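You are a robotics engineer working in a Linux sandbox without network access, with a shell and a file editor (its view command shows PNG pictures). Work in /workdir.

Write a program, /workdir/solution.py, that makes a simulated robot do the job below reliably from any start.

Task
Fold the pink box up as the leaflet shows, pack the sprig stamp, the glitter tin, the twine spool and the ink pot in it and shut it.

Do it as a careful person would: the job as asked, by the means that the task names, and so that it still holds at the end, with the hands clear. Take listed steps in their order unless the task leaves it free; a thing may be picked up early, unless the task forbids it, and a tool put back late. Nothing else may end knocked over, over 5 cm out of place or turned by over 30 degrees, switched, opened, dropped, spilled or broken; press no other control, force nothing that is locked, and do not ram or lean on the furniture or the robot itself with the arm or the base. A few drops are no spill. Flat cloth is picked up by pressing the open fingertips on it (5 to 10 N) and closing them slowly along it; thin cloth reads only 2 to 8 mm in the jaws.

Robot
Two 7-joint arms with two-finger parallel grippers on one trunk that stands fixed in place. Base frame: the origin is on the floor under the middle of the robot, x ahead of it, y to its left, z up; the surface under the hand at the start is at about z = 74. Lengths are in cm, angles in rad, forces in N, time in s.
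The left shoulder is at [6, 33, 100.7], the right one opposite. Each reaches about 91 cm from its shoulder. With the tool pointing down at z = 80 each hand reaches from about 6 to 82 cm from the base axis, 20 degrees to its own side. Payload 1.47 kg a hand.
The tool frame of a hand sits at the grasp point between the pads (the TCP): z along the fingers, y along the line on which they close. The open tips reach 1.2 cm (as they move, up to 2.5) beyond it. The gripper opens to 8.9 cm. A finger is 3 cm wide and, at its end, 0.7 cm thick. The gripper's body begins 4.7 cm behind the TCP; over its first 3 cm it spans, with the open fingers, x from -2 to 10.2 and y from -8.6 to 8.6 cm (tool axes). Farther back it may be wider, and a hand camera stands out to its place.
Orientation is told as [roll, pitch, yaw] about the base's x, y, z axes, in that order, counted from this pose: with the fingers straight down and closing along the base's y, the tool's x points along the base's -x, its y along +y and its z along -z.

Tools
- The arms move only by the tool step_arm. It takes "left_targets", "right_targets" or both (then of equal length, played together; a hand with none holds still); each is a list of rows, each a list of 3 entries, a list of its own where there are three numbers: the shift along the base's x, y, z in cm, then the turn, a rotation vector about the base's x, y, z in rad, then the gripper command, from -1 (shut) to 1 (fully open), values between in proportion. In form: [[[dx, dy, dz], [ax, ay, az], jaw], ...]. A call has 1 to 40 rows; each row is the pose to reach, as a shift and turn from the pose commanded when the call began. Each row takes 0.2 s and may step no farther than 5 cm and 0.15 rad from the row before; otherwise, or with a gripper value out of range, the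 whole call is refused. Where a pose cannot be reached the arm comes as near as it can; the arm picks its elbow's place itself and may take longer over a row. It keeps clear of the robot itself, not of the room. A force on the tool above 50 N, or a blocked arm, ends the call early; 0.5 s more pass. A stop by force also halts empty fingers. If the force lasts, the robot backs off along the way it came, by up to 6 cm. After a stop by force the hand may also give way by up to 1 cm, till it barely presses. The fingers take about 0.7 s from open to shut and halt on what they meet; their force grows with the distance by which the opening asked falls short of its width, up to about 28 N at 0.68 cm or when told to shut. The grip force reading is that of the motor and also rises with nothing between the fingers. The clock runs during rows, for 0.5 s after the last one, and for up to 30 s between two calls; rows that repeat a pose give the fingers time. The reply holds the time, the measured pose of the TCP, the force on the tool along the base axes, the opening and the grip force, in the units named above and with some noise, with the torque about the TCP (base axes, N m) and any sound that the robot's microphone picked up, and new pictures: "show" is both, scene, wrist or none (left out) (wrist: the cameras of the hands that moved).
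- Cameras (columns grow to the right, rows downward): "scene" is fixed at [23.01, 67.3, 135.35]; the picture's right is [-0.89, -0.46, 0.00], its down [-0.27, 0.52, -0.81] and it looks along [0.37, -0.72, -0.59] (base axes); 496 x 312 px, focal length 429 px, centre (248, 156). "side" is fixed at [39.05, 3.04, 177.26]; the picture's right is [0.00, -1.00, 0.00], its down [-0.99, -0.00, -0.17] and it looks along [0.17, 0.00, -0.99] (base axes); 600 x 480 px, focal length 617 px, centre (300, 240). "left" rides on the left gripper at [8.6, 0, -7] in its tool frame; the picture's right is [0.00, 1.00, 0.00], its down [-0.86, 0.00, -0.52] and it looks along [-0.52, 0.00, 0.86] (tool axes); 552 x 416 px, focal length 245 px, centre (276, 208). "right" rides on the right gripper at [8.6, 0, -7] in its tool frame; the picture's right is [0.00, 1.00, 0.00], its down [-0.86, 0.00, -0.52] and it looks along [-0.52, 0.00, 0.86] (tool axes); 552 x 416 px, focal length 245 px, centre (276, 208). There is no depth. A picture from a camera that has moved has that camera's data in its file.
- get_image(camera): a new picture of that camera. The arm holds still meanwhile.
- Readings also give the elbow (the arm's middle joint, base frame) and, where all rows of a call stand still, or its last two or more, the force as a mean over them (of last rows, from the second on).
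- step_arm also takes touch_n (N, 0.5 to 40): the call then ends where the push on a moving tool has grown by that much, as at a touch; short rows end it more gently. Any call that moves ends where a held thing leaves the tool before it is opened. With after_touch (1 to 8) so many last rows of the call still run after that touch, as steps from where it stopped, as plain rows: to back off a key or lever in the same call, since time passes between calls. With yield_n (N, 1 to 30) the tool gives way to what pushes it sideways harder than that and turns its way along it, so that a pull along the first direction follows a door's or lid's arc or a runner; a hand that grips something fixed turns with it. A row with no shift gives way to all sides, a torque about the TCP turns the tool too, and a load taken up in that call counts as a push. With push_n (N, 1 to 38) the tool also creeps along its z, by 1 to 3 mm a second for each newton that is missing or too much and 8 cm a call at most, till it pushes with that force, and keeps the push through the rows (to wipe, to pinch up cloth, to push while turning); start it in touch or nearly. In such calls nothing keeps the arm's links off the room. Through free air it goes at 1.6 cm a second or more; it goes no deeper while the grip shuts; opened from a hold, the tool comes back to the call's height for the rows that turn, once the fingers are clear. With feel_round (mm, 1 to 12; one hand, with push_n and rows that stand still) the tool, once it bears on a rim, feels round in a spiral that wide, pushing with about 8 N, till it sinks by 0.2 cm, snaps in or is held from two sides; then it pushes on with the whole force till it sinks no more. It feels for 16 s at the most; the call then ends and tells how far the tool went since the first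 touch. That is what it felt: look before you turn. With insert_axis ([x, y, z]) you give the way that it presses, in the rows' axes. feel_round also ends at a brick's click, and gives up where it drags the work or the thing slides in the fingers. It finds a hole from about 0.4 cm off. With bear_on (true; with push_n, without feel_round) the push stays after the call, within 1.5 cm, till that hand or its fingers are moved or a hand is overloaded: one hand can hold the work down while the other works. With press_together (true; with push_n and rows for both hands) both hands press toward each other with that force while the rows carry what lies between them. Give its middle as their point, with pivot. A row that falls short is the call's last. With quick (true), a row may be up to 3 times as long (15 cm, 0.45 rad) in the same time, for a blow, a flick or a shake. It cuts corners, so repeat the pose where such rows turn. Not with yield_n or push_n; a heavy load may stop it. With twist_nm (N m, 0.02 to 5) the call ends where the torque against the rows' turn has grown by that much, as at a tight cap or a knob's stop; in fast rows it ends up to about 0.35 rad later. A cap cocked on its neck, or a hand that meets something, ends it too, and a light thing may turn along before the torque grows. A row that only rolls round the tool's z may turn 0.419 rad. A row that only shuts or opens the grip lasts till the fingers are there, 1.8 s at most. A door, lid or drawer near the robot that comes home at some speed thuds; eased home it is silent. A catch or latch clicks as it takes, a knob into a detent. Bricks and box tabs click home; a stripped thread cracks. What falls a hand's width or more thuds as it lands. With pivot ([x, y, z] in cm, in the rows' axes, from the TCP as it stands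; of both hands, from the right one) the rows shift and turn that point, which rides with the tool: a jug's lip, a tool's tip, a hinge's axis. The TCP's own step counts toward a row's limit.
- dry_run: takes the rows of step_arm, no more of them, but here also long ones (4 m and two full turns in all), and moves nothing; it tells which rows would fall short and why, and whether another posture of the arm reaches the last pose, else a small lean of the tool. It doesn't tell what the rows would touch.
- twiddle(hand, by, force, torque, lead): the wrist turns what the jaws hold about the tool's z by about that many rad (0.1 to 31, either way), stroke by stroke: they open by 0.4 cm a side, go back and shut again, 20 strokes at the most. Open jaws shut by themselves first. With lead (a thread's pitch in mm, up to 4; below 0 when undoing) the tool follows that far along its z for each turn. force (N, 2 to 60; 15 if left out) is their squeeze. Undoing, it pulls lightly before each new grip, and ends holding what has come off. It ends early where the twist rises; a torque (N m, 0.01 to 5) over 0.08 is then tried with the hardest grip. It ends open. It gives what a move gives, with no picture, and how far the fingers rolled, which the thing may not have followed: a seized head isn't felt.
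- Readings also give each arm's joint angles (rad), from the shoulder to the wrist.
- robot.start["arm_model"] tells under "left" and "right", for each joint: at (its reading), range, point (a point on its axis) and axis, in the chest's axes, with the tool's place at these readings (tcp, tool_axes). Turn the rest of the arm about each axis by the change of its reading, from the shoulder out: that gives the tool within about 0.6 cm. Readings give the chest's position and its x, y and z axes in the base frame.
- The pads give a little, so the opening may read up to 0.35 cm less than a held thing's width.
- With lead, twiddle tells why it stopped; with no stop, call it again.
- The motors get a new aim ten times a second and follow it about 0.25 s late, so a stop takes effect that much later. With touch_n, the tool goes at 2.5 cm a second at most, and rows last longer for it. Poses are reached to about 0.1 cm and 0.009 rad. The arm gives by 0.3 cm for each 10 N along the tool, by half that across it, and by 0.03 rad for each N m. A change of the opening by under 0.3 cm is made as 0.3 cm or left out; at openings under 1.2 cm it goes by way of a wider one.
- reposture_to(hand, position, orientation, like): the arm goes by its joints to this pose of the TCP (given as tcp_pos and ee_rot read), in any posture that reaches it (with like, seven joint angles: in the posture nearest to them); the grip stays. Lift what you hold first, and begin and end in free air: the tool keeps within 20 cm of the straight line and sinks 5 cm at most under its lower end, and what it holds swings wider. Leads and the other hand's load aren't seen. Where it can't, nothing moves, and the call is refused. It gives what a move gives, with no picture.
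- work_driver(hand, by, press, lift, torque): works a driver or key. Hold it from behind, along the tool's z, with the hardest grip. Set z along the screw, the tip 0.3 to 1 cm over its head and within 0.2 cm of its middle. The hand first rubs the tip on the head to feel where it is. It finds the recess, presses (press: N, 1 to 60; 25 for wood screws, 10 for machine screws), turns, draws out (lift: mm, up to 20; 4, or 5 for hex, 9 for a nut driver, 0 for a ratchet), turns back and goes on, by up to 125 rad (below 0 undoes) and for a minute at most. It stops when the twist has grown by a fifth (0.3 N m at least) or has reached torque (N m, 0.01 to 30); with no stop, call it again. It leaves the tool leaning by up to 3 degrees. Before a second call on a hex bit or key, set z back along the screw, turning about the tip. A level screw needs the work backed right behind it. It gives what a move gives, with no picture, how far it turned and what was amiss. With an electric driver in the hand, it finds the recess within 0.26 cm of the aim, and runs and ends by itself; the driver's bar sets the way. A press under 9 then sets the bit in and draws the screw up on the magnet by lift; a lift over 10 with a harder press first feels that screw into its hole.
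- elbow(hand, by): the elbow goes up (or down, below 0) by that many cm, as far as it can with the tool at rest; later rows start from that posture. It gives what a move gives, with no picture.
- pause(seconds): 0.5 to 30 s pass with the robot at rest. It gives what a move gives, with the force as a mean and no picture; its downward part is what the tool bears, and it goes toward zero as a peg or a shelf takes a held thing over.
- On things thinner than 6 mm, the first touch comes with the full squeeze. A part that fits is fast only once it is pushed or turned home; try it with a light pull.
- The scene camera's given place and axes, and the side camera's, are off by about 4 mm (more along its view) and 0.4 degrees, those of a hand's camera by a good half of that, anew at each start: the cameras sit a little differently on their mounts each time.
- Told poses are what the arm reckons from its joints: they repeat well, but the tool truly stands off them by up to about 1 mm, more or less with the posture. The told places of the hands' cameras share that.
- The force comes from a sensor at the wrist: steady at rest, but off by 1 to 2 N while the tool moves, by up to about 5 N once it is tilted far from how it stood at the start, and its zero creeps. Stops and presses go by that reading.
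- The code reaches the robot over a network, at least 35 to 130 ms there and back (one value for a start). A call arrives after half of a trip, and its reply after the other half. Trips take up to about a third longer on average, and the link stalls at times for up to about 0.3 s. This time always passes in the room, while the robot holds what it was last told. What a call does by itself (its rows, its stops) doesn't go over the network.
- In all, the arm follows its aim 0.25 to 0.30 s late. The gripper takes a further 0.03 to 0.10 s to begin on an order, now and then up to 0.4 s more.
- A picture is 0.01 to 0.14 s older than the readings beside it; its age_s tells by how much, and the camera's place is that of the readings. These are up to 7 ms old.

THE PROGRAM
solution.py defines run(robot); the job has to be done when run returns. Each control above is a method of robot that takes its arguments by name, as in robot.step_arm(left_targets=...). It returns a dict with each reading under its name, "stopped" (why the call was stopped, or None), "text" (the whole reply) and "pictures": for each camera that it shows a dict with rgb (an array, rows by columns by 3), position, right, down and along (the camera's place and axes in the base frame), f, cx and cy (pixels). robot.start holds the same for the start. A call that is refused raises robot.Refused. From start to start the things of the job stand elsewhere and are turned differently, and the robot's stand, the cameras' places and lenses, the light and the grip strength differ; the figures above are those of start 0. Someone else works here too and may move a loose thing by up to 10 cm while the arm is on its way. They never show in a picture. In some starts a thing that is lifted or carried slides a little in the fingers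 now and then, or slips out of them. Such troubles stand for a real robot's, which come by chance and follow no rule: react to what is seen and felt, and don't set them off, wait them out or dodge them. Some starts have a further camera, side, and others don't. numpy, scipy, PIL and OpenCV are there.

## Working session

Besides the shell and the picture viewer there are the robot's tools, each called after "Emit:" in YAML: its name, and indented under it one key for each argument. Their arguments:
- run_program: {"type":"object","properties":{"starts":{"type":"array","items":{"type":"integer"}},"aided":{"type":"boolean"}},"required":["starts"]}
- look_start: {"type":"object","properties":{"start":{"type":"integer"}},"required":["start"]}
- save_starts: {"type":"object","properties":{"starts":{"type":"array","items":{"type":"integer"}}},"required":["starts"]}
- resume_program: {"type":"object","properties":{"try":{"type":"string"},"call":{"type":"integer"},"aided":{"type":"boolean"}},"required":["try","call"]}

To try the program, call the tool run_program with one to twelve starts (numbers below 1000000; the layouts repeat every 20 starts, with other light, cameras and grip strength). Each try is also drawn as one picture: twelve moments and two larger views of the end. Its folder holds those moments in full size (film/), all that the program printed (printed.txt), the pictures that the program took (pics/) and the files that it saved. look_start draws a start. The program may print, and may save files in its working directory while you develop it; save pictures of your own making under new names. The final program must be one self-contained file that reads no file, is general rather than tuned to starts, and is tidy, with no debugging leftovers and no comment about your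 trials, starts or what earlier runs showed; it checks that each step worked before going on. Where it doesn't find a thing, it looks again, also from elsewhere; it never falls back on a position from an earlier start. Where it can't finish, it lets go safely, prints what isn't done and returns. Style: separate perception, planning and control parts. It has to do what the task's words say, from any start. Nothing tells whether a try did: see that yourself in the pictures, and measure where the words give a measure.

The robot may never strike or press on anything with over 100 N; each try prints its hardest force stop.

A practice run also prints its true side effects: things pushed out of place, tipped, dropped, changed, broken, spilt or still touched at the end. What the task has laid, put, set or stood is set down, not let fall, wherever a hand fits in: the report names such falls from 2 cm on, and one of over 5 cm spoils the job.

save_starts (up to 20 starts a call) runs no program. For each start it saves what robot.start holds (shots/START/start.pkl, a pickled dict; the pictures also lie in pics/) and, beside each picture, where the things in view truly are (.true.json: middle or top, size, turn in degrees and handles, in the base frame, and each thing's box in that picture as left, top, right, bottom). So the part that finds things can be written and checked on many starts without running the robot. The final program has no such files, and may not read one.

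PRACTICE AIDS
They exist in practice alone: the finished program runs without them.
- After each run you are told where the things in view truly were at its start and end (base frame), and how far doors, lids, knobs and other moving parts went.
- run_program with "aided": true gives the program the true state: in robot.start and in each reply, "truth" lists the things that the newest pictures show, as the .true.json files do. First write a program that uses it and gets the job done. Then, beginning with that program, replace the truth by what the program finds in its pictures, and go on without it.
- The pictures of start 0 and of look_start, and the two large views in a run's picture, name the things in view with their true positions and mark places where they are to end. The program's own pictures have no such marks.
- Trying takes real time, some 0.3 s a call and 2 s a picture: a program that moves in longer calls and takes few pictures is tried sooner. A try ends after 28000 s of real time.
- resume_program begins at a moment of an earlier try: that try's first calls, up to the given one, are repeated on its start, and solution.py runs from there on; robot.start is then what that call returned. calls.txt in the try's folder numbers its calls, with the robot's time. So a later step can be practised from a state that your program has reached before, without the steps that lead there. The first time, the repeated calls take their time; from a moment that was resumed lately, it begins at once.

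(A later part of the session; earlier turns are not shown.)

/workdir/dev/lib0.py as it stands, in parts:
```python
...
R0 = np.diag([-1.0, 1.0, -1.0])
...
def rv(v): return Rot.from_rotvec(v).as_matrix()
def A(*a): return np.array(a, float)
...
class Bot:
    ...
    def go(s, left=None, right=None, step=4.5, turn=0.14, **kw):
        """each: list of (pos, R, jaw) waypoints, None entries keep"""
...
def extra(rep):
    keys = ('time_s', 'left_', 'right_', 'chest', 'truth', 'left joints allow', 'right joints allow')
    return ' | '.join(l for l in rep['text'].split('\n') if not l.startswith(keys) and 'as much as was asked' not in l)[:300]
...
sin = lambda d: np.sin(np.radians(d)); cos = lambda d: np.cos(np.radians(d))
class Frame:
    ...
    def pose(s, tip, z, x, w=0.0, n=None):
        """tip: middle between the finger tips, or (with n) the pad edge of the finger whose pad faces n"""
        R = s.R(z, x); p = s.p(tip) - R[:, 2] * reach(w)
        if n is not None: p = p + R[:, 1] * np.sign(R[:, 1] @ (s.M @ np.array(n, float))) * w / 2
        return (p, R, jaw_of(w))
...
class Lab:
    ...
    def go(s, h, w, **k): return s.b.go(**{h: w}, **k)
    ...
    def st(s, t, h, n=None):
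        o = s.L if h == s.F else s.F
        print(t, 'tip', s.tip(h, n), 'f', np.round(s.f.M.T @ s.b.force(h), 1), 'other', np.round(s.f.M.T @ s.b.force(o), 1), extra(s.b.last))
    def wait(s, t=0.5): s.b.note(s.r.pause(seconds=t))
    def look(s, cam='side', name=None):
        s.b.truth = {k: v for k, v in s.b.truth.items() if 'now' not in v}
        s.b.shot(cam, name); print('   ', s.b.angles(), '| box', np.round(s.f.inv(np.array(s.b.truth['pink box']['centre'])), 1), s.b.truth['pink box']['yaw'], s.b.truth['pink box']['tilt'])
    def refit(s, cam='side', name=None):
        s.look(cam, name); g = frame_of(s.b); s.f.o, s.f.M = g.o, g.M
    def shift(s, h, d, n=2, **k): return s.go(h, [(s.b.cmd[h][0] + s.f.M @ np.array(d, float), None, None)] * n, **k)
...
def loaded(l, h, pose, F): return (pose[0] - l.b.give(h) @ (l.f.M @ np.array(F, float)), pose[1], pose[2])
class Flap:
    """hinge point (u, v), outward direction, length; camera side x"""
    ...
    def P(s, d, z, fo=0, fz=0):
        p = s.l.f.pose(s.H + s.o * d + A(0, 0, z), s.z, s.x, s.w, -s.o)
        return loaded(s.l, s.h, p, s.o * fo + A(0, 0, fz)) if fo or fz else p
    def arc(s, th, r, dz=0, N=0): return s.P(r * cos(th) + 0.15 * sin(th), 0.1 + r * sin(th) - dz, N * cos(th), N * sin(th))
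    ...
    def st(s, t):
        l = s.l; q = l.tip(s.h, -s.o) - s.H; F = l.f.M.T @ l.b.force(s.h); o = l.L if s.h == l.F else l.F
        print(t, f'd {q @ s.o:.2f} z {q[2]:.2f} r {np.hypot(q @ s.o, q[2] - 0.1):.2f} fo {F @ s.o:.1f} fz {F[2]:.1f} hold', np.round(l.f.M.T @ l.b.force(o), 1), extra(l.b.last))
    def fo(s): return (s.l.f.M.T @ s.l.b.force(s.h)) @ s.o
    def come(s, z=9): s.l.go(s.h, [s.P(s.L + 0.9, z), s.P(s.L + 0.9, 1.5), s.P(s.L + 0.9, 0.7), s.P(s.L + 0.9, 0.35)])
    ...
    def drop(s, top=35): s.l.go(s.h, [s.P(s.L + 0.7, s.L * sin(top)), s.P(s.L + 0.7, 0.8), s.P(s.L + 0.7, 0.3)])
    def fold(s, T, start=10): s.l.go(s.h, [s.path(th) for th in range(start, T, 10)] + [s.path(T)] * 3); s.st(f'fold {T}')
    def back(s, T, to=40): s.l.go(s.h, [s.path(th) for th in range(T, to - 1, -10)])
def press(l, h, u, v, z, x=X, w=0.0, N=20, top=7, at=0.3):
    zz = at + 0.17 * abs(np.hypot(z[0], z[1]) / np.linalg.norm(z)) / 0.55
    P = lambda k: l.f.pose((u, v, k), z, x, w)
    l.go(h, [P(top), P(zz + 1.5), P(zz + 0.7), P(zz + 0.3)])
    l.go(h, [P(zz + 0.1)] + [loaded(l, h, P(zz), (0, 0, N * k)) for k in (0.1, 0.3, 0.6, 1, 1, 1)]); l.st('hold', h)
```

Emit:
run_program:
  starts: [1]
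  aided: true

```text
start 1: the program ran to its end; ended at 126 s after 80 calls; force stops 0; side effects: kit box is still touched; picture: runs/015_start1/film.png
truly, at the start (base frame, cm): pink box middle [50.2, 6.5, 74.1], turned 174.0 degrees; sprig stamp middle [46.7, -33.4, 75.1], turned 28.0 degrees; pink box inside top [50.2, 6.4, 74.3], turned 174.0 degrees; glitter tin middle [70.8, 35.1, 75.0], turned -50.0 degrees; twine spool middle [65.7, -11.8, 75.0], turned -30.0 degrees; ink pot middle [83.6, 27.0, 75.0], turned -155.0 degrees; pink box left lid wing middle [57.9, -15.0, 74.1], turned to 0.0 degrees (shut 90.0, open 0.0); pink box lid flap middle [47.1, -23.1, 74.1], turned to 0.0 degrees (shut 90.0, open 0.0); pink box lid middle [48.1, -13.7, 74.1], turned to 0.0 degrees (shut 90.0, open 0.0); pink box right front ear middle [40.5, 18.3, 74.1], turned to -0.0 degrees (shut 90.0, open 0.0); pink box inner wall middle [51.9, 22.0, 74.1], turned to 0.0 degrees (shut 90.0, open 0.0); pink box left back ear middle [60.0, -4.9, 74.1], turned to 0.0 degrees (shut 90.0, open 0.0); pink box wall top middle [51.6, 19.5, 74.1], turned to -0.0 degrees (shut 90.0, open 0.0); pink box front wall middle [51.3, 16.9, 74.1], turned to -0.0 degrees (shut 90.0, open 0.0); pink box back wall middle [49.1, -3.8, 74.1], turned to -0.0 degrees (shut 90.0, open 0.0); pink box right lid wing middle [38.2, -12.9, 74.1], turned to 0.0 degrees (shut 90.0, open 0.0)
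truly, at the end (base frame, cm): pink box middle [50.3, 5.0, 74.1], turned 174.0 degrees; sprig stamp middle [46.7, -33.4, 75.1], turned 28.0 degrees; pink box inside top [50.2, 4.8, 74.3], turned 174.0 degrees; glitter tin middle [70.8, 35.1, 75.0], turned -50.0 degrees; twine spool middle [65.7, -11.8, 75.0], turned -30.0 degrees; ink pot middle [83.6, 27.0, 75.0], turned -155.0 degrees; pink box inner wall middle [52.0, 20.4, 74.2], turned to 0.8 degrees (shut 90.0, open 0.0); pink box back wall middle [49.1, -5.4, 74.1], turned to -0.0 degrees (shut 90.0, open 0.0); pink box wall top middle [51.7, 17.9, 74.2], turned to 0.6 degrees (shut 90.0, open 0.0); pink box front wall middle [51.4, 15.3, 74.2], turned to 0.0 degrees (shut 90.0, open 0.0); pink box right side middle [39.4, 6.2, 74.2], turned to 0.0 degrees (shut 90.0, open 0.0); pink box left side middle [61.1, 3.8, 74.2], turned to 0.0 degrees (shut 90.0, open 0.0); pink box right back ear middle [38.3, -4.1, 74.2], turned to 0.6 degrees (shut 90.0, open 0.0); pink box left back ear middle [59.9, -6.5, 74.2], turned to 0.6 degrees (shut 90.0, open 0.0); pink box left front ear middle [62.3, 14.4, 74.2], turned to 0.0 degrees (shut 90.0, open 0.0); pink box right front ear middle [40.6, 16.8, 74.2], turned to 0.0 degrees (shut 90.0, open 0.0)
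truly, parts that move: pink box left lid wing turns from 90 (shut) to 0 (open) degrees: 0 at the start, 0 to 0 on the way, 0 at the end; pink box lid flap turns from 90 (shut) to 0 (open) degrees: 0 at the start, 0 to 0 on the way, 0 at the end; pink box lid turns from 90 (shut) to 0 (open) degrees: 0 at the start, 0 to 0 on the way, -0 at the end; pink box right front ear turns from 90 (shut) to 0 (open) degrees: -0 at the start, -0 to -0 on the way, 0 at the end; pink box inner wall turns from 90 (shut) to 0 (open) degrees: 0 at the start, 0 to 3.5 on the way, 0.8 at the end; pink box left back ear turns from 90 (shut) to 0 (open) degrees: 0 at the start, 0 to 0.6 on the way, 0.6 at the end; pink box wall top turns from 90 (shut) to 0 (open) degrees: -0 at the start, -0 to 4.2 on the way, 0.6 at the end; pink box front wall turns from 90 (shut) to 0 (open) degrees: -0 at the start, -0 to 7.7 on the way, 0 at the end
hold tip [-0.04  4.04  0.42] f [-0.  -0.4 12.4] other [ 0.1  0.2 -0.1] 
     | box [ 0.  -0.1  0.1] 174.0 0
phi 0 tau 2.5 z0 0.05 [ 0.  -0.4  0.4]
  N 3 edge d 9.20 z -0.01 [ 0.4 -3.3  0.9] up [ 0.  -2.6 -0.6]    wall_top=4 inner_wall=3 front_wall=7 | box [-0.   0.4  0.2] 174.0 0
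  N 7 edge d 8.95 z 0.01 [-0.2 -3.9  1.5] up [ 0.  -2.5 -0.4]    wall_top=4 inner_wall=4 front_wall=8 | box [-0.1  1.   0.2] 174.0 0
phi 10 tau 2.5 z0 0.31 [-0.4 -0.1  0.9]
  N 3 edge d 9.14 z -0.02 [-0.5 -1.7  2.7] up [-0.  -0.2  0. ]    wall_top=1 inner_wall=1 front_wall=1 | box [0.  1.  0.1] 174.0 0
  N 7 edge d 8.76 z -0.00 [-0.  -0.1  0.4] up [ 0.1  0.2 -0.2]    wall_top=1 inner_wall=1 | box [-0.   1.5  0.1] 174.0 0
phi 20 tau 2 z0 0.54 [-0.1  0.1  0.5]
  N 3 edge d 9.09 z 0.01 [-0.4 -0.2  1. ] up [-0.  -0.2  0. ]    wall_top=1 inner_wall=1 | box [-0.   1.5  0.1] 174.0 0
  N 7 edge d 8.70 z 0.01 [ 0.1 -0.   0.3] up [-0.  -0.1  0. ]    wall_top=1 inner_wall=1 | box [-0.   1.5  0.1] 174.0 0
phi 30 tau 0 z0 1.02 [-0.1  0.4  0.9]
  N 3 edge d 9.20 z 0.03 [-0.1 -1.1  1.5] up [-0.  -0.1  0. ]    inner_wall=1 | box [0.1 1.5 0.2] 174.0 0
  N 7 edge d 8.81 z 0.01 [-0.5 -0.6  1.4] up [-0.3 -0.1 -0.1]    inner_wall=1 | box [0.1 1.6 0.1] 174.0 0
phi 45 tau 0 z0 1.38 [-0.3  0.4  0.8]
  N 3 edge d 9.10 z 0.01 [ 0.3 -0.9  1.5] up [-0.2 -0.1 -0.1]    inner_wall=1 | box [0.1 1.6 0.1] 174.0 0
  N 7 edge d 8.76 z 0.04 [ 0.1 -0.5  0.6] up [-0.1 -0.3  0.1]    inner_wall=1 | box [0.1 1.7 0.1] 174.0 0
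phi 30 tau 10 z0 0.84 [-0.1  0.1  0.6]
  N 3 edge d 9.12 z -0.01 [-0.6 -1.5  2.3] up [ 0.1 -0.3 -0.4]    inner_wall=1 | box [0.1 1.6 0.1] 174.0 0
  N 7 edge d 8.79 z -0.02 [-0.5 -0.1  1.1] up [ 0.2 -0.3  0. ]    inner_wall=1 | box [0.1 1.6 0.2] 174.0 0
phi 45 tau 15 z0 1.18 [-0.2  0.4  0.9]
  N 3 edge d 9.17 z 0.02 [-0.1 -0.2  0.5] up [-0.1 -0.5 -0.3]    inner_wall=1 | box [0.2 1.6 0.1] 174.0 0
  N 7 edge d 8.90 z -0.00 [ 0.  -0.5  0.3] up [-0.1 -0.5 -0.1]    inner_wall=1 | box [0.2 1.6 0.2] 174.0 0
```

```bash
cd /workdir
cat > dev/e8.py <<'E'
def run(robot):
    l = Lab(robot); b, f, F, L, go = l.b, l.f, l.F, l.L, l.go
    press(l, L, 0, 6, (0, -sin(35), -cos(35)), N=20)
    s = Flap(l, F, (-8.65, -3), (-1, 0), 4.5, (0, -1, 0), tilt=2.5)
    s.come()
    ok = False
    for N, e in ((2, 0.1), (3, 0.1), (4, 0.2), (3, 0.4), (5, 0.3)):
        l.refit()
        go(F, [s.P(s.L + 0.8, 0.15), s.P(s.L + 0.5, 0.03, 0, 1), s.P(s.L + 0.2, 0.03, 0.5, 1), s.P(s.L, 0.03, N / 2, 1), s.P(s.L, 0.03, N, 1), s.P(s.L, 0.03, N, 1)] + [s.arc(th, s.L - e * th / 20, 0, N) for th in (3, 8, 14, 20, 20)])
        s.st(f'N {N} e {e}'); l.look()
        if s.fo() > 0.8 and ok: break
        ok = ok or s.fo() > 0.8
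        go(F, [s.arc(th, s.L - e, 0, N) for th in (14, 8, 3)] + [s.P(s.L + 1, 0.3)])
    else: return
    go(F, [s.arc(th, s.L - e, 0, N) for th in (30, 40, 45, 45)]); s.st('45')
    s.drop(45); l.refit()
    for T, t in ((90, 0), (90, 0), (90, 10), (90, 30), (90, 90), (130, 0), (130, 30), (160, 0), (160, 20)):
        s.fold(T, 10 if T == 90 else 40)
        if t == 0: l.look()
        while t > 0: l.wait(min(t, 30)); t -= 30; s.st('held')
        s.back(T, 20); l.look()
    l.wait(30); l.look()
E
cat dev/lib0.py dev/e8.py > solution.py
```

```text
(no output)
```

Emit:
run_program:
  starts: [1]
  aided: true

```text
start 1: the program ran to its end; ended at 19 s after 23 calls; force stops 0; side effects: kit box is still touched; picture: runs/016_start1/film.png
truly, at the start (base frame, cm): pink box middle [50.2, 6.5, 74.1], turned 174.0 degrees; sprig stamp middle [46.7, -33.4, 75.1], turned 28.0 degrees; pink box inside top [50.2, 6.4, 74.3], turned 174.0 degrees; glitter tin middle [70.8, 35.1, 75.0], turned -50.0 degrees; twine spool middle [65.7, -11.8, 75.0], turned -30.0 degrees; ink pot middle [83.6, 27.0, 75.0], turned -155.0 degrees; pink box left lid wing middle [57.9, -15.0, 74.1], turned to 0.0 degrees (shut 90.0, open 0.0); pink box lid flap middle [47.1, -23.1, 74.1], turned to 0.0 degrees (shut 90.0, open 0.0); pink box lid middle [48.1, -13.7, 74.1], turned to 0.0 degrees (shut 90.0, open 0.0); pink box right front ear middle [40.5, 18.3, 74.1], turned to -0.0 degrees (shut 90.0, open 0.0); pink box inner wall middle [51.9, 22.0, 74.1], turned to 0.0 degrees (shut 90.0, open 0.0); pink box left back ear middle [60.0, -4.9, 74.1], turned to 0.0 degrees (shut 90.0, open 0.0); pink box wall top middle [51.6, 19.5, 74.1], turned to -0.0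 degrees (shut 90.0, open 0.0); pink box front wall middle [51.3, 16.9, 74.1], turned to -0.0 degrees (shut 90.0, open 0.0); pink box back wall middle [49.1, -3.8, 74.1], turned to -0.0 degrees (shut 90.0, open 0.0); pink box right lid wing middle [38.2, -12.9, 74.1], turned to 0.0 degrees (shut 90.0, open 0.0)
truly, at the end (base frame, cm): pink box middle [50.2, 6.5, 74.1], turned 174.0 degrees; sprig stamp middle [46.7, -33.4, 75.1], turned 28.0 degrees; pink box inside top [50.2, 6.4, 74.3], turned 174.0 degrees; glitter tin middle [70.8, 35.1, 75.0], turned -50.0 degrees; twine spool middle [65.7, -11.8, 75.0], turned -30.0 degrees; ink pot middle [83.6, 27.0, 75.0], turned -155.0 degrees; pink box back wall middle [49.1, -3.8, 74.1], turned to 0.0 degrees (shut 90.0, open 0.0); pink box right back ear middle [38.3, -2.6, 74.1], turned to 0.0 degrees (shut 90.0, open 0.0); pink box left back ear middle [60.0, -4.9, 74.1], turned to 0.0 degrees (shut 90.0, open 0.0); pink box lid middle [48.1, -13.7, 74.1], turned to -0.0 degrees (shut 90.0, open 0.0); pink box right side middle [39.4, 7.7, 74.1], turned to 0.0 degrees (shut 90.0, open 0.0); pink box left side middle [61.1, 5.4, 74.1], turned to 0.0 degrees (shut 90.0, open 0.0); pink box right front ear middle [40.5, 18.3, 74.2], turned to -0.0 degrees (shut 90.0, open 0.0); pink box right lid wing middle [38.2, -12.9, 74.1], turned to 0.0 degrees (shut 90.0, open 0.0); pink box left lid wing middle [57.9, -15.0, 74.1], turned to 0.0 degrees (shut 90.0, open 0.0); pink box front wall middle [51.4, 16.9, 74.2], turned to -0.0 degrees (shut 90.0, open 0.0)
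truly, parts that move: pink box left lid wing turns from 90 (shut) to 0 (open) degrees: 0 at the start, 0 to 0 on the way, 0 at the end; pink box lid flap turns from 90 (shut) to 0 (open) degrees: 0 at the start, 0 to 0 on the way, 0 at the end; pink box lid turns from 90 (shut) to 0 (open) degrees: 0 at the start, 0 to 0 on the way, -0 at the end; pink box right front ear turns from 90 (shut) to 0 (open) degrees: -0 at the start, -0 to -0 on the way, -0 at the end; pink box inner wall turns from 90 (shut) to 0 (open) degrees: 0 at the start, 0 to 0 on the way, 0 at the end; pink box left back ear turns from 90 (shut) to 0 (open) degrees: 0 at the start, 0 to 0 on the way, 0 at the end; pink box wall top turns from 90 (shut) to 0 (open) degrees: -0 at the start, -0 to -0 on the way, -0 at the end; pink box front wall turns from 90 (shut) to 0 (open) degrees: -0 at the start, -0 to -0 on the way, -0 at the end
 d 4.96 z 12.07 r 12.96 fo -0.1 fz 0.1 hold [-0.7 -0.7 17.3] left hand out of reach, approached as far as the arm can: row 1 (row 1: joint 7 at its end (1 is at the shoulder); short by 3.9 cm and 0.087 rad)
     | box [-0.   0.   0.1] 174.0 0
  short left [41.42 12.56 87.45] [40.85 10.56 75.69] left hand out of reach, approached as far as the arm can: row 1 (row 1: joint 7 at its end (1 is at the shoulder); short by 3.7 cm and 0.087 rad)
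     | box [-0.   0.   0.1] 174.0 0
  short left [41.39 12.45 87.24] [42.39 10.43 76.93] left hand out of reach, approached as far as the arm can: row 1 (row 1: joint 7 at its end (1 is at the shoulder); short by 3.9 cm and 0.087 rad)
N 4 e 0.2 d 4.99 z 11.86 r 12.78 fo -0.1 fz 0.0 hold [-0.6 -0.9 17.5] left hand out of reach, approached as far as the arm can: row 1 (row 1: joint 7 at its end (1 is at the shoulder); short by 3.9 cm and 0.087 rad)
     | box [-0.   0.   0.1] 174.0 0
  short left [41.38 12.48 87.28] [40.85 10.56 75.69] left hand out of reach, approached as far as the arm can: row 1 (row 1: joint 7 at its end (1 is at the shoulder); short by 3.6 cm and 0.087 rad)
     | box [-0.   0.   0.1] 174.0 0
  short left [41.36 12.51 87.09] [42.54 10.4  76.87] left hand out of reach, approached as far as the arm can: row 1 (row 1: joint 7 at its end (1 is at the shoulder); short by 3.8 cm and 0.087 rad)
N 3 e 0.4 d 5.03 z 11.71 r 12.66 fo -0.2 fz 0.2 hold [-0.5 -0.8 17.3] left hand out of reach, approached as far as the arm can: row 1 (row 1: joint 7 at its end (1 is at the shoulder); short by 3.8 cm and 0.087 rad)
     | box [-0.   0.   0.1] 174.0 0
  short left [41.36 12.51 87.09] [40.85 10.56 75.69] left hand out of reach, approached as far as the arm can: row 1 (row 1: joint 7 at its end (1 is at the shoulder); short by 3.6 cm and 0.087 rad)
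     | box [-0.   0.   0.1] 174.0 0
  short left [41.33 12.52 86.9 ] [42.53 10.42 76.89] left hand out of reach, approached as far as the arm can: row 1 (row 1: joint 7 at its end (1 is at the shoulder); short by 3.7 cm and 0.087 rad)
N 5 e 0.3 d 5.08 z 11.56 r 12.54 fo -0.1 fz 0.2 hold [-0.3 -0.9 17.5] left hand out of reach, approached as far as the arm can: row 1 (row 1: joint 7 at its end (1 is at the shoulder); short by 3.7 cm and 0.087 rad)
     | box [-0.   0.   0.1] 174.0 0
  short left [41.34 12.52 86.91] [40.86 10.56 75.69] left hand out of reach, approached as far as the arm can: row 1 (row 1: joint 7 at its end (1 is at the shoulder); short by 3.6 cm and 0.087 rad)
```

```bash
cd /workdir; python3 - <<'E'
import pickle, numpy as np
np.set_printoptions(precision=2, suppress=True, linewidth=160)
s = pickle.load(open('shots/1/start.pkl','rb'))
for h in ('left','right'):
    m = s['arm_model'][h]; print(h, np.array(m['range']).tolist(), np.array(m['at']))
print(np.array(m['point'])); print(np.array(m['axis']))
E
cat >> dev/lib0.py <<'E'
def twist(R, h):
    q = Rot.from_matrix(R @ R0).as_quat(); a = 2 * np.arctan2(q[2], q[3]); sg = 1 if h == 'left' else -1
    return sg * ((sg * a + 0.7) % (2 * np.pi) - 0.7)
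def travel(l, h, pose, top=None):
    p0, r0, _ = l.b.cmd[h]; p1, r1, j = pose
    a0, a1 = twist(r0, h), twist(r1, h)
    s0, s1 = (Rot.from_matrix(rv((0, 0, -a)) @ r @ R0).as_rotvec() for a, r in ((a0, r0), (a1, r1)))
    n = int(max(abs(a1 - a0) / 0.5, 1)) + 1
    return l.go(h, [(p0 + (p1 - p0) * t, rv((0, 0, a0 + (a1 - a0) * t)) @ rv(s0 + (s1 - s0) * t) @ R0, j) for t in np.linspace(0, 1, n + 1)[1:]])
E
sed -i 's/    s.come()/    travel(l, F, s.P(s.L + 0.9, 14)); s.come()/' dev/e8.py
cat dev/lib0.py dev/e8.py > solution.py
```

```text
left [[-3.05433, 3.05433], [-2.02458, 2.05949], [-3.05433, 3.05433], [-0.05236, 3.15905], [-3.05433, 3.05433], [-1.65806, 3.10669], [-3.05433, 3.05433]] [ 1.27 -0.46 -0.84  2.09 -0.34  1.38 -2.58]
right [[-3.05433, 3.05433], [-2.02458, 2.05949], [-3.05433, 3.05433], [-0.05236, 3.15905], [-3.05433, 3.05433], [-1.65806, 3.10669], [-3.05433, 3.05433]] [-0.91  0.52  1.3   1.74 -0.52  1.29 -2.64]
[[  6.   -33.     0.  ]
 [  6.   -33.     0.  ]
 [ 14.92 -44.57  25.4 ]
 [ 19.67 -42.46  24.69]
 [ 52.01 -29.13  21.57]
 [ 52.01 -29.13  21.57]
 [ 58.67 -25.47  11.87]]
[[ 0.    0.    1.  ]
 [ 0.79  0.61  0.  ]
 [ 0.3  -0.39  0.87]
 [-0.29  0.83  0.48]
 [ 0.84  0.46 -0.28]
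 [-0.48  0.88  0.  ]
 [-0.   -0.   -1.  ]]
```

Emit:
run_program:
  starts: [1]
  aided: true

```text
start 1: the program ran to its end; ended at 39 s after 24 calls; force stops 0; side effects: kit box is still touched; picture: runs/017_start1/film.png
truly, at the start (base frame, cm): pink box middle [50.2, 6.5, 74.1], turned 174.0 degrees; sprig stamp middle [46.7, -33.4, 75.1], turned 28.0 degrees; pink box inside top [50.2, 6.4, 74.3], turned 174.0 degrees; glitter tin middle [70.8, 35.1, 75.0], turned -50.0 degrees; twine spool middle [65.7, -11.8, 75.0], turned -30.0 degrees; ink pot middle [83.6, 27.0, 75.0], turned -155.0 degrees; pink box left lid wing middle [57.9, -15.0, 74.1], turned to 0.0 degrees (shut 90.0, open 0.0); pink box lid flap middle [47.1, -23.1, 74.1], turned to 0.0 degrees (shut 90.0, open 0.0); pink box lid middle [48.1, -13.7, 74.1], turned to 0.0 degrees (shut 90.0, open 0.0); pink box right front ear middle [40.5, 18.3, 74.1], turned to -0.0 degrees (shut 90.0, open 0.0); pink box inner wall middle [51.9, 22.0, 74.1], turned to 0.0 degrees (shut 90.0, open 0.0); pink box left back ear middle [60.0, -4.9, 74.1], turned to 0.0 degrees (shut 90.0, open 0.0); pink box wall top middle [51.6, 19.5, 74.1], turned to -0.0 degrees (shut 90.0, open 0.0); pink box front wall middle [51.3, 16.9, 74.1], turned to -0.0 degrees (shut 90.0, open 0.0); pink box back wall middle [49.1, -3.8, 74.1], turned to -0.0 degrees (shut 90.0, open 0.0); pink box right lid wing middle [38.2, -12.9, 74.1], turned to 0.0 degrees (shut 90.0, open 0.0)
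truly, at the end (base frame, cm): pink box middle [50.3, 6.5, 74.1], turned 174.0 degrees; sprig stamp middle [46.7, -33.4, 75.1], turned 28.0 degrees; pink box inside top [50.3, 6.4, 74.3], turned 174.0 degrees; glitter tin middle [70.8, 35.1, 75.0], turned -50.0 degrees; twine spool middle [65.7, -11.8, 75.0], turned -30.0 degrees; ink pot middle [83.6, 27.0, 75.0], turned -155.0 degrees; pink box right side middle [39.5, 7.7, 74.2], turned to 0.3 degrees (shut 90.0, open 0.0); pink box back wall middle [49.2, -3.8, 74.1], turned to 0.0 degrees (shut 90.0, open 0.0); pink box right front ear middle [40.7, 18.3, 74.2], turned to -0.0 degrees (shut 90.0, open 0.0); pink box right back ear middle [38.4, -2.6, 74.2], turned to 0.0 degrees (shut 90.0, open 0.0); pink box left back ear middle [60.0, -5.0, 74.1], turned to 0.0 degrees (shut 90.0, open 0.0); pink box front wall middle [51.5, 16.9, 74.2], turned to 0.0 degrees (shut 90.0, open 0.0); pink box lid middle [48.1, -13.7, 74.2], turned to -0.0 degrees (shut 90.0, open 0.0); pink box left side middle [61.2, 5.3, 74.2], turned to 0.0 degrees (shut 90.0, open 0.0); pink box wall top middle [51.8, 19.5, 74.2], turned to -0.0 degrees (shut 90.0, open 0.0); pink box inner wall middle [52.0, 22.0, 74.2], turned to -0.0 degrees (shut 90.0, open 0.0)
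truly, parts that move: pink box left lid wing turns from 90 (shut) to 0 (open) degrees: 0 at the start, 0 to 0 on the way, 0 at the end; pink box lid flap turns from 90 (shut) to 0 (open) degrees: 0 at the start, 0 to 0 on the way, 0 at the end; pink box lid turns from 90 (shut) to 0 (open) degrees: 0 at the start, 0 to 0 on the way, -0 at the end; pink box right front ear turns from 90 (shut) to 0 (open) degrees: -0 at the start, -0 to -0 on the way, -0 at the end; pink box inner wall turns from 90 (shut) to 0 (open) degrees: 0 at the start, 0 to 0 on the way, -0 at the end; pink box left back ear turns from 90 (shut) to 0 (open) degrees: 0 at the start, 0 to 0 on the way, 0 at the end; pink box wall top turns from 90 (shut) to 0 (open) degrees: -0 at the start, -0 to -0 on the way, -0 at the end; pink box front wall turns from 90 (shut) to 0 (open) degrees: -0 at the start, -0 to -0 on the way, 0 at the end
hold tip [-0.05  6.01  0.44] f [-0.4 -0.8 17.2] other [ 0.2 -0.   0. ] 
     | box [ 0.  -0.1  0.1] 174.0 0
N 2 e 0.1 d 4.13 z 1.64 r 4.41 fo -0.0 fz -0.1 hold [-0.4 -0.8 17.3] 
    Rside=1 | box [ 0.  -0.   0.1] 174.0 0
    Rside=1 | box [ 0.  -0.   0.1] 174.0 0
N 3 e 0.1 d 4.03 z 1.65 r 4.32 fo -0.0 fz 0.1 hold [-0.4 -0.8 17.2] 
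     | box [ 0.  -0.   0.1] 174.0 0
     | box [ 0.  -0.   0.1] 174.0 0
N 4 e 0.2 d 3.92 z 1.63 r 4.21 fo -0.0 fz 0.1 hold [-0.3 -0.9 17. ] 
     | box [0.  0.1 0.1] 174.0 0
     | box [0.  0.1 0.1] 174.0 0
N 3 e 0.4 d 3.70 z 1.57 r 3.98 fo 0.0 fz 0.0 hold [ 0.1 -1.  17.2] 
     | box [0.  0.  0.1] 174.0 0
     | box [0.  0.  0.1] 174.0 0
N 5 e 0.3 d 3.76 z 1.59 r 4.04 fo 0.1 fz -0.1 hold [ 0.2 -0.8 17.1] 
     | box [0.  0.1 0.1] 174.0 0
```

```bash
cd /workdir
cat > dev/e9.py <<'E'
def ear_pose(l, h, sgn, v, th, x, e=3.0, d=4.35, w=8.89, lean=0, roll=0, N=0):
    dd = A(sgn * cos(th), 0, sin(th)); ee = A(-sgn * sin(th), 0, cos(th))
    tip = A(sgn * 8.65, v, 0.15) + dd * d + ee * e
    z = A(-sgn * sin(roll), -np.sign(v) * sin(lean), -cos(roll) * cos(lean))
    p = l.f.pose(tip, z, x, w, (-sgn, 0, 0))
    return loaded(l, h, p, dd * N) if N else p
def run(robot):
    l = Lab(robot); b, f, F, L, go = l.b, l.f, l.F, l.L, l.go
    press(l, L, 0, 5, (0, -sin(35), -cos(35)), N=20)
    s = Flap(l, F, (-11, -7.82), (0, -1), 5.68, X, tilt=2.5)
    s.come()
    for N, e in ((2, 0.1), (3, 0.1), (4, 0.2)):
        l.refit()
        go(F, [s.P(s.L + 0.8, 0.15), s.P(s.L + 0.5, 0.03, 0, 1), s.P(s.L + 0.2, 0.03, 0.5, 1), s.P(s.L, 0.03, N / 2, 1), s.P(s.L, 0.03, N, 1), s.P(s.L, 0.03, N, 1)] + [s.arc(th, s.L - e * th / 20, 0, N) for th in (3, 8, 14, 20, 30, 35, 35)])
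        s.st(f'N {N} e {e}'); l.look()
        if s.fo() > 0.8: break
        go(F, [s.arc(th, s.L - e, 0, N) for th in (14, 8, 3)] + [s.P(s.L + 1, 0.3)])
    else: return
    s.drop(35); l.refit()
    for T, t in ((90, 0), (90, 0), (90, 10), (90, 30), (90, 120), (130, 0), (130, 30), (160, 0), (160, 20)):
        s.fold(T, 10 if T == 90 else 40)
        if t == 0: l.look()
        while t > 0: l.wait(min(t, 30)); t -= 30; s.st('held')
        s.back(T, 20); l.look()
    l.wait(30); l.look()
E
cat dev/lib0.py dev/e9.py > solution.py
```

```text
(no output)
```

Emit:
run_program:
  starts: [1]
  aided: true

```text
start 1: the program ran to its end; ended at 315 s after 49 calls; force stops 0; side effects: kit box is still touched; picture: runs/018_start1/film.png
truly, at the start (base frame, cm): pink box middle [50.2, 6.5, 74.1], turned 174.0 degrees; sprig stamp middle [46.7, -33.4, 75.1], turned 28.0 degrees; pink box inside top [50.2, 6.4, 74.3], turned 174.0 degrees; glitter tin middle [70.8, 35.1, 75.0], turned -50.0 degrees; twine spool middle [65.7, -11.8, 75.0], turned -30.0 degrees; ink pot middle [83.6, 27.0, 75.0], turned -155.0 degrees; pink box left lid wing middle [57.9, -15.0, 74.1], turned to 0.0 degrees (shut 90.0, open 0.0); pink box lid flap middle [47.1, -23.1, 74.1], turned to 0.0 degrees (shut 90.0, open 0.0); pink box lid middle [48.1, -13.7, 74.1], turned to 0.0 degrees (shut 90.0, open 0.0); pink box right front ear middle [40.5, 18.3, 74.1], turned to -0.0 degrees (shut 90.0, open 0.0); pink box inner wall middle [51.9, 22.0, 74.1], turned to 0.0 degrees (shut 90.0, open 0.0); pink box left back ear middle [60.0, -4.9, 74.1], turned to 0.0 degrees (shut 90.0, open 0.0); pink box wall top middle [51.6, 19.5, 74.1], turned to -0.0 degrees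 (shut 90.0, open 0.0); pink box front wall middle [51.3, 16.9, 74.1], turned to -0.0 degrees (shut 90.0, open 0.0); pink box back wall middle [49.1, -3.8, 74.1], turned to -0.0 degrees (shut 90.0, open 0.0); pink box right lid wing middle [38.2, -12.9, 74.1], turned to 0.0 degrees (shut 90.0, open 0.0)
truly, at the end (base frame, cm): pink box middle [50.2, 6.5, 74.1], turned 174.0 degrees; sprig stamp middle [46.7, -33.4, 75.1], turned 28.0 degrees; pink box inside top [50.2, 6.3, 74.3], turned 174.0 degrees; glitter tin middle [70.8, 35.1, 75.0], turned -50.0 degrees; twine spool middle [65.7, -11.8, 75.0], turned -30.0 degrees; ink pot middle [83.6, 27.0, 75.0], turned -155.0 degrees; pink box right front ear middle [40.1, 15.0, 77.0], turned to 96.9 degrees (shut 90.0, open 0.0); pink box back wall middle [49.2, -3.9, 74.1], turned to 0.0 degrees (shut 90.0, open 0.0); pink box right side middle [39.4, 7.6, 74.1], turned to 0.0 degrees (shut 90.0, open 0.0); pink box front wall middle [51.3, 16.9, 74.1], turned to -0.0 degrees (shut 90.0, open 0.0); pink box right back ear middle [38.3, -2.7, 74.2], turned to 0.0 degrees (shut 90.0, open 0.0); pink box left back ear middle [60.0, -4.9, 74.1], turned to 0.0 degrees (shut 90.0, open 0.0); pink box wall top middle [51.5, 19.4, 74.1], turned to 0.0 degrees (shut 90.0, open 0.0); pink box left side middle [61.1, 5.4, 74.1], turned to 0.0 degrees (shut 90.0, open 0.0); pink box inner wall middle [51.8, 22.0, 74.1], turned to 0.0 degrees (shut 90.0, open 0.0); pink box lid middle [48.2, -13.7, 74.1], turned to -0.0 degrees (shut 90.0, open 0.0)
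truly, parts that move: pink box left lid wing turns from 90 (shut) to 0 (open) degrees: 0 at the start, 0 to 0 on the way, 0 at the end; pink box lid flap turns from 90 (shut) to 0 (open) degrees: 0 at the start, 0 to 0 on the way, 0 at the end; pink box lid turns from 90 (shut) to 0 (open) degrees: 0 at the start, 0 to 0 on the way, -0 at the end; pink box right front ear turns from 90 (shut) to 0 (open) degrees: -0 at the start, -0 to 161.5 on the way, 96.9 at the end; pink box inner wall turns from 90 (shut) to 0 (open) degrees: 0 at the start, 0 to 0 on the way, 0 at the end; pink box left back ear turns from 90 (shut) to 0 (open) degrees: 0 at the start, 0 to 0 on the way, 0 at the end; pink box wall top turns from 90 (shut) to 0 (open) degrees: -0 at the start, -0 to -0 on the way, 0 at the end; pink box front wall turns from 90 (shut) to 0 (open) degrees: -0 at the start, -0 to -0 on the way, -0 at the end
hold tip [-0.02  5.05  0.43] f [-0.6 -0.8 18.4] other [ 0.2 -0.  -0.1] 
     | box [-0.   0.1  0.1] 174.0 0
N 2 e 0.1 d 4.71 z 3.27 r 5.68 fo 4.5 fz 2.4 hold [-0.6  1.1 18.1] 
    Rfront_ear=34 | box [-0.   0.   0.1] 174.0 0
    Rfront_ear=12 | box [-0.   0.   0.1] 174.0 0
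fold 90 d 0.11 z 4.80 r 4.70 fo 0.5 fz 0.2 hold [-0.7  0.9 18.3] 
    Rfront_ear=90 | box [-0.   0.   0.1] 174.0 0
    Rfront_ear=45 | box [-0.   0.   0.1] 174.0 0
fold 90 d 0.18 z 4.78 r 4.68 fo 0.4 fz 0.2 hold [-0.6  0.9 18.3] 
    Rfront_ear=89 | box [-0.   0.   0.1] 174.0 0
    Rfront_ear=48 | box [-0.   0.   0.1] 174.0 0
fold 90 d 0.15 z 4.78 r 4.68 fo 0.5 fz 0.2 hold [-0.7  1.  18.5] 
held d 0.15 z 4.78 r 4.68 fo 0.4 fz 0.3 hold [-0.5  0.8 18.1] 
    Rfront_ear=51 | box [-0.   0.   0.1] 174.0 0
fold 90 d 0.08 z 4.82 r 4.72 fo 0.3 fz 0.2 hold [-0.6  0.7 18.3] 
held d 0.10 z 4.82 r 4.72 fo 0.3 fz 0.0 hold [-0.5  0.7 18.4] 
    Rfront_ear=52 | box [-0.   0.   0.1] 174.0 0
fold 90 d 0.14 z 4.82 r 4.72 fo 0.6 fz -0.2 hold [-0.7  0.7 18.3] 
held d 0.14 z 4.82 r 4.72 fo 0.8 fz -0.2 hold [-0.6  0.7 18.3] 
held d 0.14 z 4.83 r 4.73 fo 0.6 fz -0.1 hold [-0.7  0.4 18.1] 
held d 0.14 z 4.83 r 4.73 fo 0.9 fz -0.1 hold [-0.5  0.3 18.2] 
held d 0.14 z 4.83 r 4.73 fo 0.9 fz 0.1 hold [-0.5  0.3 18. ] 
    Rfront_ear=52 | box [-0.   0.   0.1] 174.0 0
fold 130 d -2.91 z 3.77 r 4.68 fo 0.8 fz 0.6 hold [-0.5  0.3 18.1] 
    Rfront_ear=129 | box [-0.   0.   0.1] 174.0 0
    Rfront_ear=68 | box [-0.   0.   0.1] 174.0 0
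fold 130 d -2.97 z 3.76 r 4.71 fo 0.8 fz 0.4 hold [-0.5  0.3 18. ] 
held d -2.95 z 3.76 r 4.70 fo 0.9 fz 0.7 hold [-0.5  0.3 17.9] 
    Rfront_ear=77 | box [-0.   0.   0.1] 174.0 0
fold 160 d -4.38 z 1.76 r 4.68 fo 0.7 fz 0.5 hold [-0.4  0.3 17.9] 
    Rfront_ear=161 | box [-0.   0.   0.1] 174.0 0
    Rfront_ear=87 | box [-0.   0.   0.1] 174.0 0
fold 160 d -4.38 z 1.72 r 4.67 fo 0.5 fz 0.6 hold [-0.4  0.2 17.9] 
held d -4.37 z 1.72 r 4.66 fo 0.7 fz 0.6 hold [-0.5  0.3 17.9] 
    Rfront_ear=97 | box [-0.   0.   0.1] 174.0 0
    Rfront_ear=97 | box [-0.   0.   0.1] 174.0 0
```

```bash
cd /workdir
cat > dev/e6.py <<'E'
def run(robot):
    l = Lab(robot, Frame(A(0, 0), np.pi)); b, f, go = l.b, l.f, l.go; h = 'left'
    f.M = np.eye(3)
    for name, x, w, ks in (('outer', (0, -1, 0), 0.0, (0.4, 0.7, 1.0, 1.5, 2, 3, 4, 5)), ('narrow', (-1, 0, 0), 0.0, (0.4, 1, 2, 3, 4, 5))):
        P = lambda a, k: f.pose((a, 32, k), DN, x, w)
        travel(l, h, P(29, 9)); out = []; a = 32.5
        for k in ks:
            go(h, [P(a - 1.5, -k)] * 2)
            go(h, P(36, -k), touch_n=4, step=0.3); a = l.tip(h)[0]; out.append((k, round(35.35 - a, 2)))
            go(h, P(a - 1.5, -k))
        print(name, [(k, float(v)) for k, v in out])
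        go(h, P(29, 9))
E
cat dev/lib0.py dev/e6.py > solution.py
```

```text
(no output)
```

Emit:
run_program:
  starts: [1]
  aided: true

```text
start 1: the program ran to its end; ended at 72 s after 46 calls; force stops 0; side effects: none; picture: runs/019_start1/film.png
truly, at the start (base frame, cm): pink box middle [50.2, 6.5, 74.1], turned 174.0 degrees; sprig stamp middle [46.7, -33.4, 75.1], turned 28.0 degrees; pink box inside top [50.2, 6.4, 74.3], turned 174.0 degrees; glitter tin middle [70.8, 35.1, 75.0], turned -50.0 degrees; twine spool middle [65.7, -11.8, 75.0], turned -30.0 degrees; ink pot middle [83.6, 27.0, 75.0], turned -155.0 degrees; pink box left lid wing middle [57.9, -15.0, 74.1], turned to 0.0 degrees (shut 90.0, open 0.0); pink box lid flap middle [47.1, -23.1, 74.1], turned to 0.0 degrees (shut 90.0, open 0.0); pink box lid middle [48.1, -13.7, 74.1], turned to 0.0 degrees (shut 90.0, open 0.0); pink box right front ear middle [40.5, 18.3, 74.1], turned to -0.0 degrees (shut 90.0, open 0.0); pink box inner wall middle [51.9, 22.0, 74.1], turned to 0.0 degrees (shut 90.0, open 0.0); pink box left back ear middle [60.0, -4.9, 74.1], turned to 0.0 degrees (shut 90.0, open 0.0); pink box wall top middle [51.6, 19.5, 74.1], turned to -0.0 degrees (shut 90.0, open 0.0); pink box front wall middle [51.3, 16.9, 74.1], turned to -0.0 degrees (shut 90.0, open 0.0); pink box back wall middle [49.1, -3.8, 74.1], turned to -0.0 degrees (shut 90.0, open 0.0); pink box right lid wing middle [38.2, -12.9, 74.1], turned to 0.0 degrees (shut 90.0, open 0.0)
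truly, at the end (base frame, cm): pink box middle [50.2, 6.5, 74.1], turned 174.0 degrees; sprig stamp middle [46.7, -33.4, 75.1], turned 28.0 degrees; pink box inside top [50.2, 6.4, 74.3], turned 174.0 degrees; glitter tin middle [70.8, 35.1, 75.0], turned -50.0 degrees; twine spool middle [65.7, -11.8, 75.0], turned -30.0 degrees; ink pot middle [83.6, 27.0, 75.0], turned -155.0 degrees; pink box right front ear middle [40.5, 18.3, 74.1], turned to -0.0 degrees (shut 90.0, open 0.0); pink box left lid wing middle [57.9, -15.0, 74.1], turned to 0.0 degrees (shut 90.0, open 0.0); pink box lid flap middle [47.1, -23.1, 74.1], turned to 0.0 degrees (shut 90.0, open 0.0); pink box inner wall middle [51.9, 22.0, 74.1], turned to 0.0 degrees (shut 90.0, open 0.0); pink box wall top middle [51.6, 19.5, 74.1], turned to -0.0 degrees (shut 90.0, open 0.0); pink box lid middle [48.1, -13.7, 74.1], turned to 0.0 degrees (shut 90.0, open 0.0); pink box right side middle [39.4, 7.7, 74.1], turned to 0.0 degrees (shut 90.0, open 0.0); pink box front wall middle [51.3, 16.9, 74.1], turned to -0.0 degrees (shut 90.0, open 0.0); pink box left back ear middle [60.0, -4.9, 74.1], turned to 0.0 degrees (shut 90.0, open 0.0); pink box back wall middle [49.1, -3.8, 74.1], turned to -0.0 degrees (shut 90.0, open 0.0)
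truly, parts that move: pink box left lid wing turns from 90 (shut) to 0 (open) degrees: 0 at the start, 0 to 0 on the way, 0 at the end; pink box lid flap turns from 90 (shut) to 0 (open) degrees: 0 at the start, 0 to 0 on the way, 0 at the end; pink box lid turns from 90 (shut) to 0 (open) degrees: 0 at the start, 0 to 0 on the way, 0 at the end; pink box right front ear turns from 90 (shut) to 0 (open) degrees: -0 at the start, -0 to -0 on the way, -0 at the end; pink box inner wall turns from 90 (shut) to 0 (open) degrees: 0 at the start, 0 to 0 on the way, 0 at the end; pink box left back ear turns from 90 (shut) to 0 (open) degrees: 0 at the start, 0 to 0 on the way, 0 at the end; pink box wall top turns from 90 (shut) to 0 (open) degrees: -0 at the start, -0 to -0 on the way, -0 at the end; pink box front wall turns from 90 (shut) to 0 (open) degrees: -0 at the start, -0 to -0 on the way, -0 at the end
outer [(0.4, 0.72), (0.7, 0.71), (1.0, 1.37), (1.5, 1.36), (2, 1.38), (3, 1.35), (4, 1.36), (5, 2.31)]
narrow [(0.4, 1.55), (1, 1.54), (2, 1.57), (3, 1.55), (4, 1.67), (5, 1.64)]
```

```bash
cd /workdir
cat >> dev/lib0.py <<'E'
def over(l, h, pose, up=14):
    p = l.b.cmd[h][0]; top = 74 + up
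    if p[2] < top: l.go(h, (A(p[0], p[1], top), None, None))
    travel(l, h, (A(pose[0][0], pose[0][1], max(top, pose[0][2])), pose[1], pose[2]))
class Leaf:
    def __init__(s, l, h, H, o, L, x, w=8.89):
        s.l, s.h, s.L, s.x, s.w = l, h, L, x, w; s.H = A(H[0], H[1], 0); s.o = A(o[0], o[1], 0); s.z0 = 0.03
    def P(s, d, z, fo=0, fz=0, lean=2.5, w=None):
        p = s.l.f.pose(s.H + s.o * d + A(0, 0, z), -s.o * sin(lean) - A(0, 0, cos(lean)), s.x, s.w if w is None else w, -s.o)
        return loaded(s.l, s.h, p, s.o * fo + A(0, 0, fz)) if fo or fz else p
    def at(s): q = s.l.tip(s.h, -s.o) - s.H; return q @ s.o, q[2]
    def force(s): F = s.l.f.M.T @ s.l.b.force(s.h); return F @ s.o, F[2]
    def st(s, t):
        l = s.l; o = l.L if s.h == l.F else l.F
        print(t, 'd %.2f z %.2f' % s.at(), 'fo %.1f fz %.1f' % s.force(), 'other', np.round(l.f.M.T @ l.b.force(o), 1), extra(l.b.last))
    def go(s, w): return s.l.go(s.h, w)
    def come(s, gap=0.6): over(s.l, s.h, s.P(s.L + gap, 3)); s.go([s.P(s.L + gap, 2), s.P(s.L + gap, 1.0)])
    def lift(s, top=35, N=3, gap=0.6):
        s.go([s.P(s.L + gap, 0.5), s.P(s.L + gap, 0.2)] + [s.P(s.L + gap, 0.03, 0, 4)] * 3); z = s.at()[1]
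        d = s.L - 0.05
        s.go([s.P(s.L + gap, z + 0.03), s.P(s.L + 0.3, z + 0.02), s.P(s.L + 0.1, z + 0.02)] + [s.P(d, z, 2, 0.3)] * 3); s.st('edge')
        while s.force()[0] - s.force()[1] < 1.2 and d > s.L - 0.6: d -= 0.12; s.go([s.P(d, z, 2, 0.3)] * 3); s.st('edge')
        r = s.at()[0]
        s.go([s.P((r - 0.003 * th) * cos(th) + 0.1 * sin(th), z + r * sin(th), N * cos(th), N * sin(th)) for th in [0] + [t for t in (3, 8, 14, 20, 27, 35) if t < top] + [top] * 3]); s.st('lifted')
        return s.force()[0] > 0.8
    def path(s, th, h=1.0, lean=2.5):
        if th <= 90: return s.P(s.L * cos(th) + 0.15 * sin(th), max(0.3, 0.1 + s.L * sin(th) - h), lean=lean)
        return s.P((s.L - h) * cos(th) + 0.15 * sin(th), 0.15 + (s.L - h) * sin(th) - 0.15 * cos(th), lean=lean)
def ear(l, h, su, sv, T=153):
    s = Leaf(l, h, (su * (10.9 if sv < 0 else 11.95), sv * 7.82), (0, sv), 5.68 if sv < 0 else 5.18, X)
    s.come(); l.refit()
    if not s.lift(): raise Exception('no lift')
    s.go([s.P(s.L + 0.6, 3), s.P(s.L + 0.6, 1), s.P(s.L + 0.6, 0.4)])
    ln = lambda th: 2.5 + 17 * min(1, max(0, th - 90) / 50)
    s.go([s.path(th, lean=ln(th)) for th in list(range(10, T, 10)) + [T] * 2]); s.st('fold'); l.wait(12)
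    s.go([s.path(th, lean=20) for th in (140, 125, 110, 95)] + [s.P(1.5, 5.5, lean=15), s.P(1.5, 9, lean=10)])
def hold(l, h, u, v, sv, N=20):
    z = (0, -sv * sin(35), -cos(35))
    over(l, h, l.f.pose((u, v, 7), z, X)); press(l, h, u, v, z, N=N)
E
cat > dev/e10.py <<'E'
def run(robot):
    l = Lab(robot); b, f, F, L, go = l.b, l.f, l.F, l.L, l.go
    hold(l, L, 0, 7, 1)
    for su in (-1, 1): ear(l, F, su, -1)
    l.shift(L, (0, 0, 0.8)); go(L, f.pose((0, 22, 12), DN, X, 8.89))
    hold(l, F, 0, -7, -1)
    for su in (-1, 1): ear(l, L, su, 1)
    l.shift(F, (0, 0, 0.8)); go(F, f.pose((0, -18, 12), DN, X, 8.89)); l.look()
E
cat dev/lib0.py dev/e10.py > solution.py
```

```text
(no output)
```

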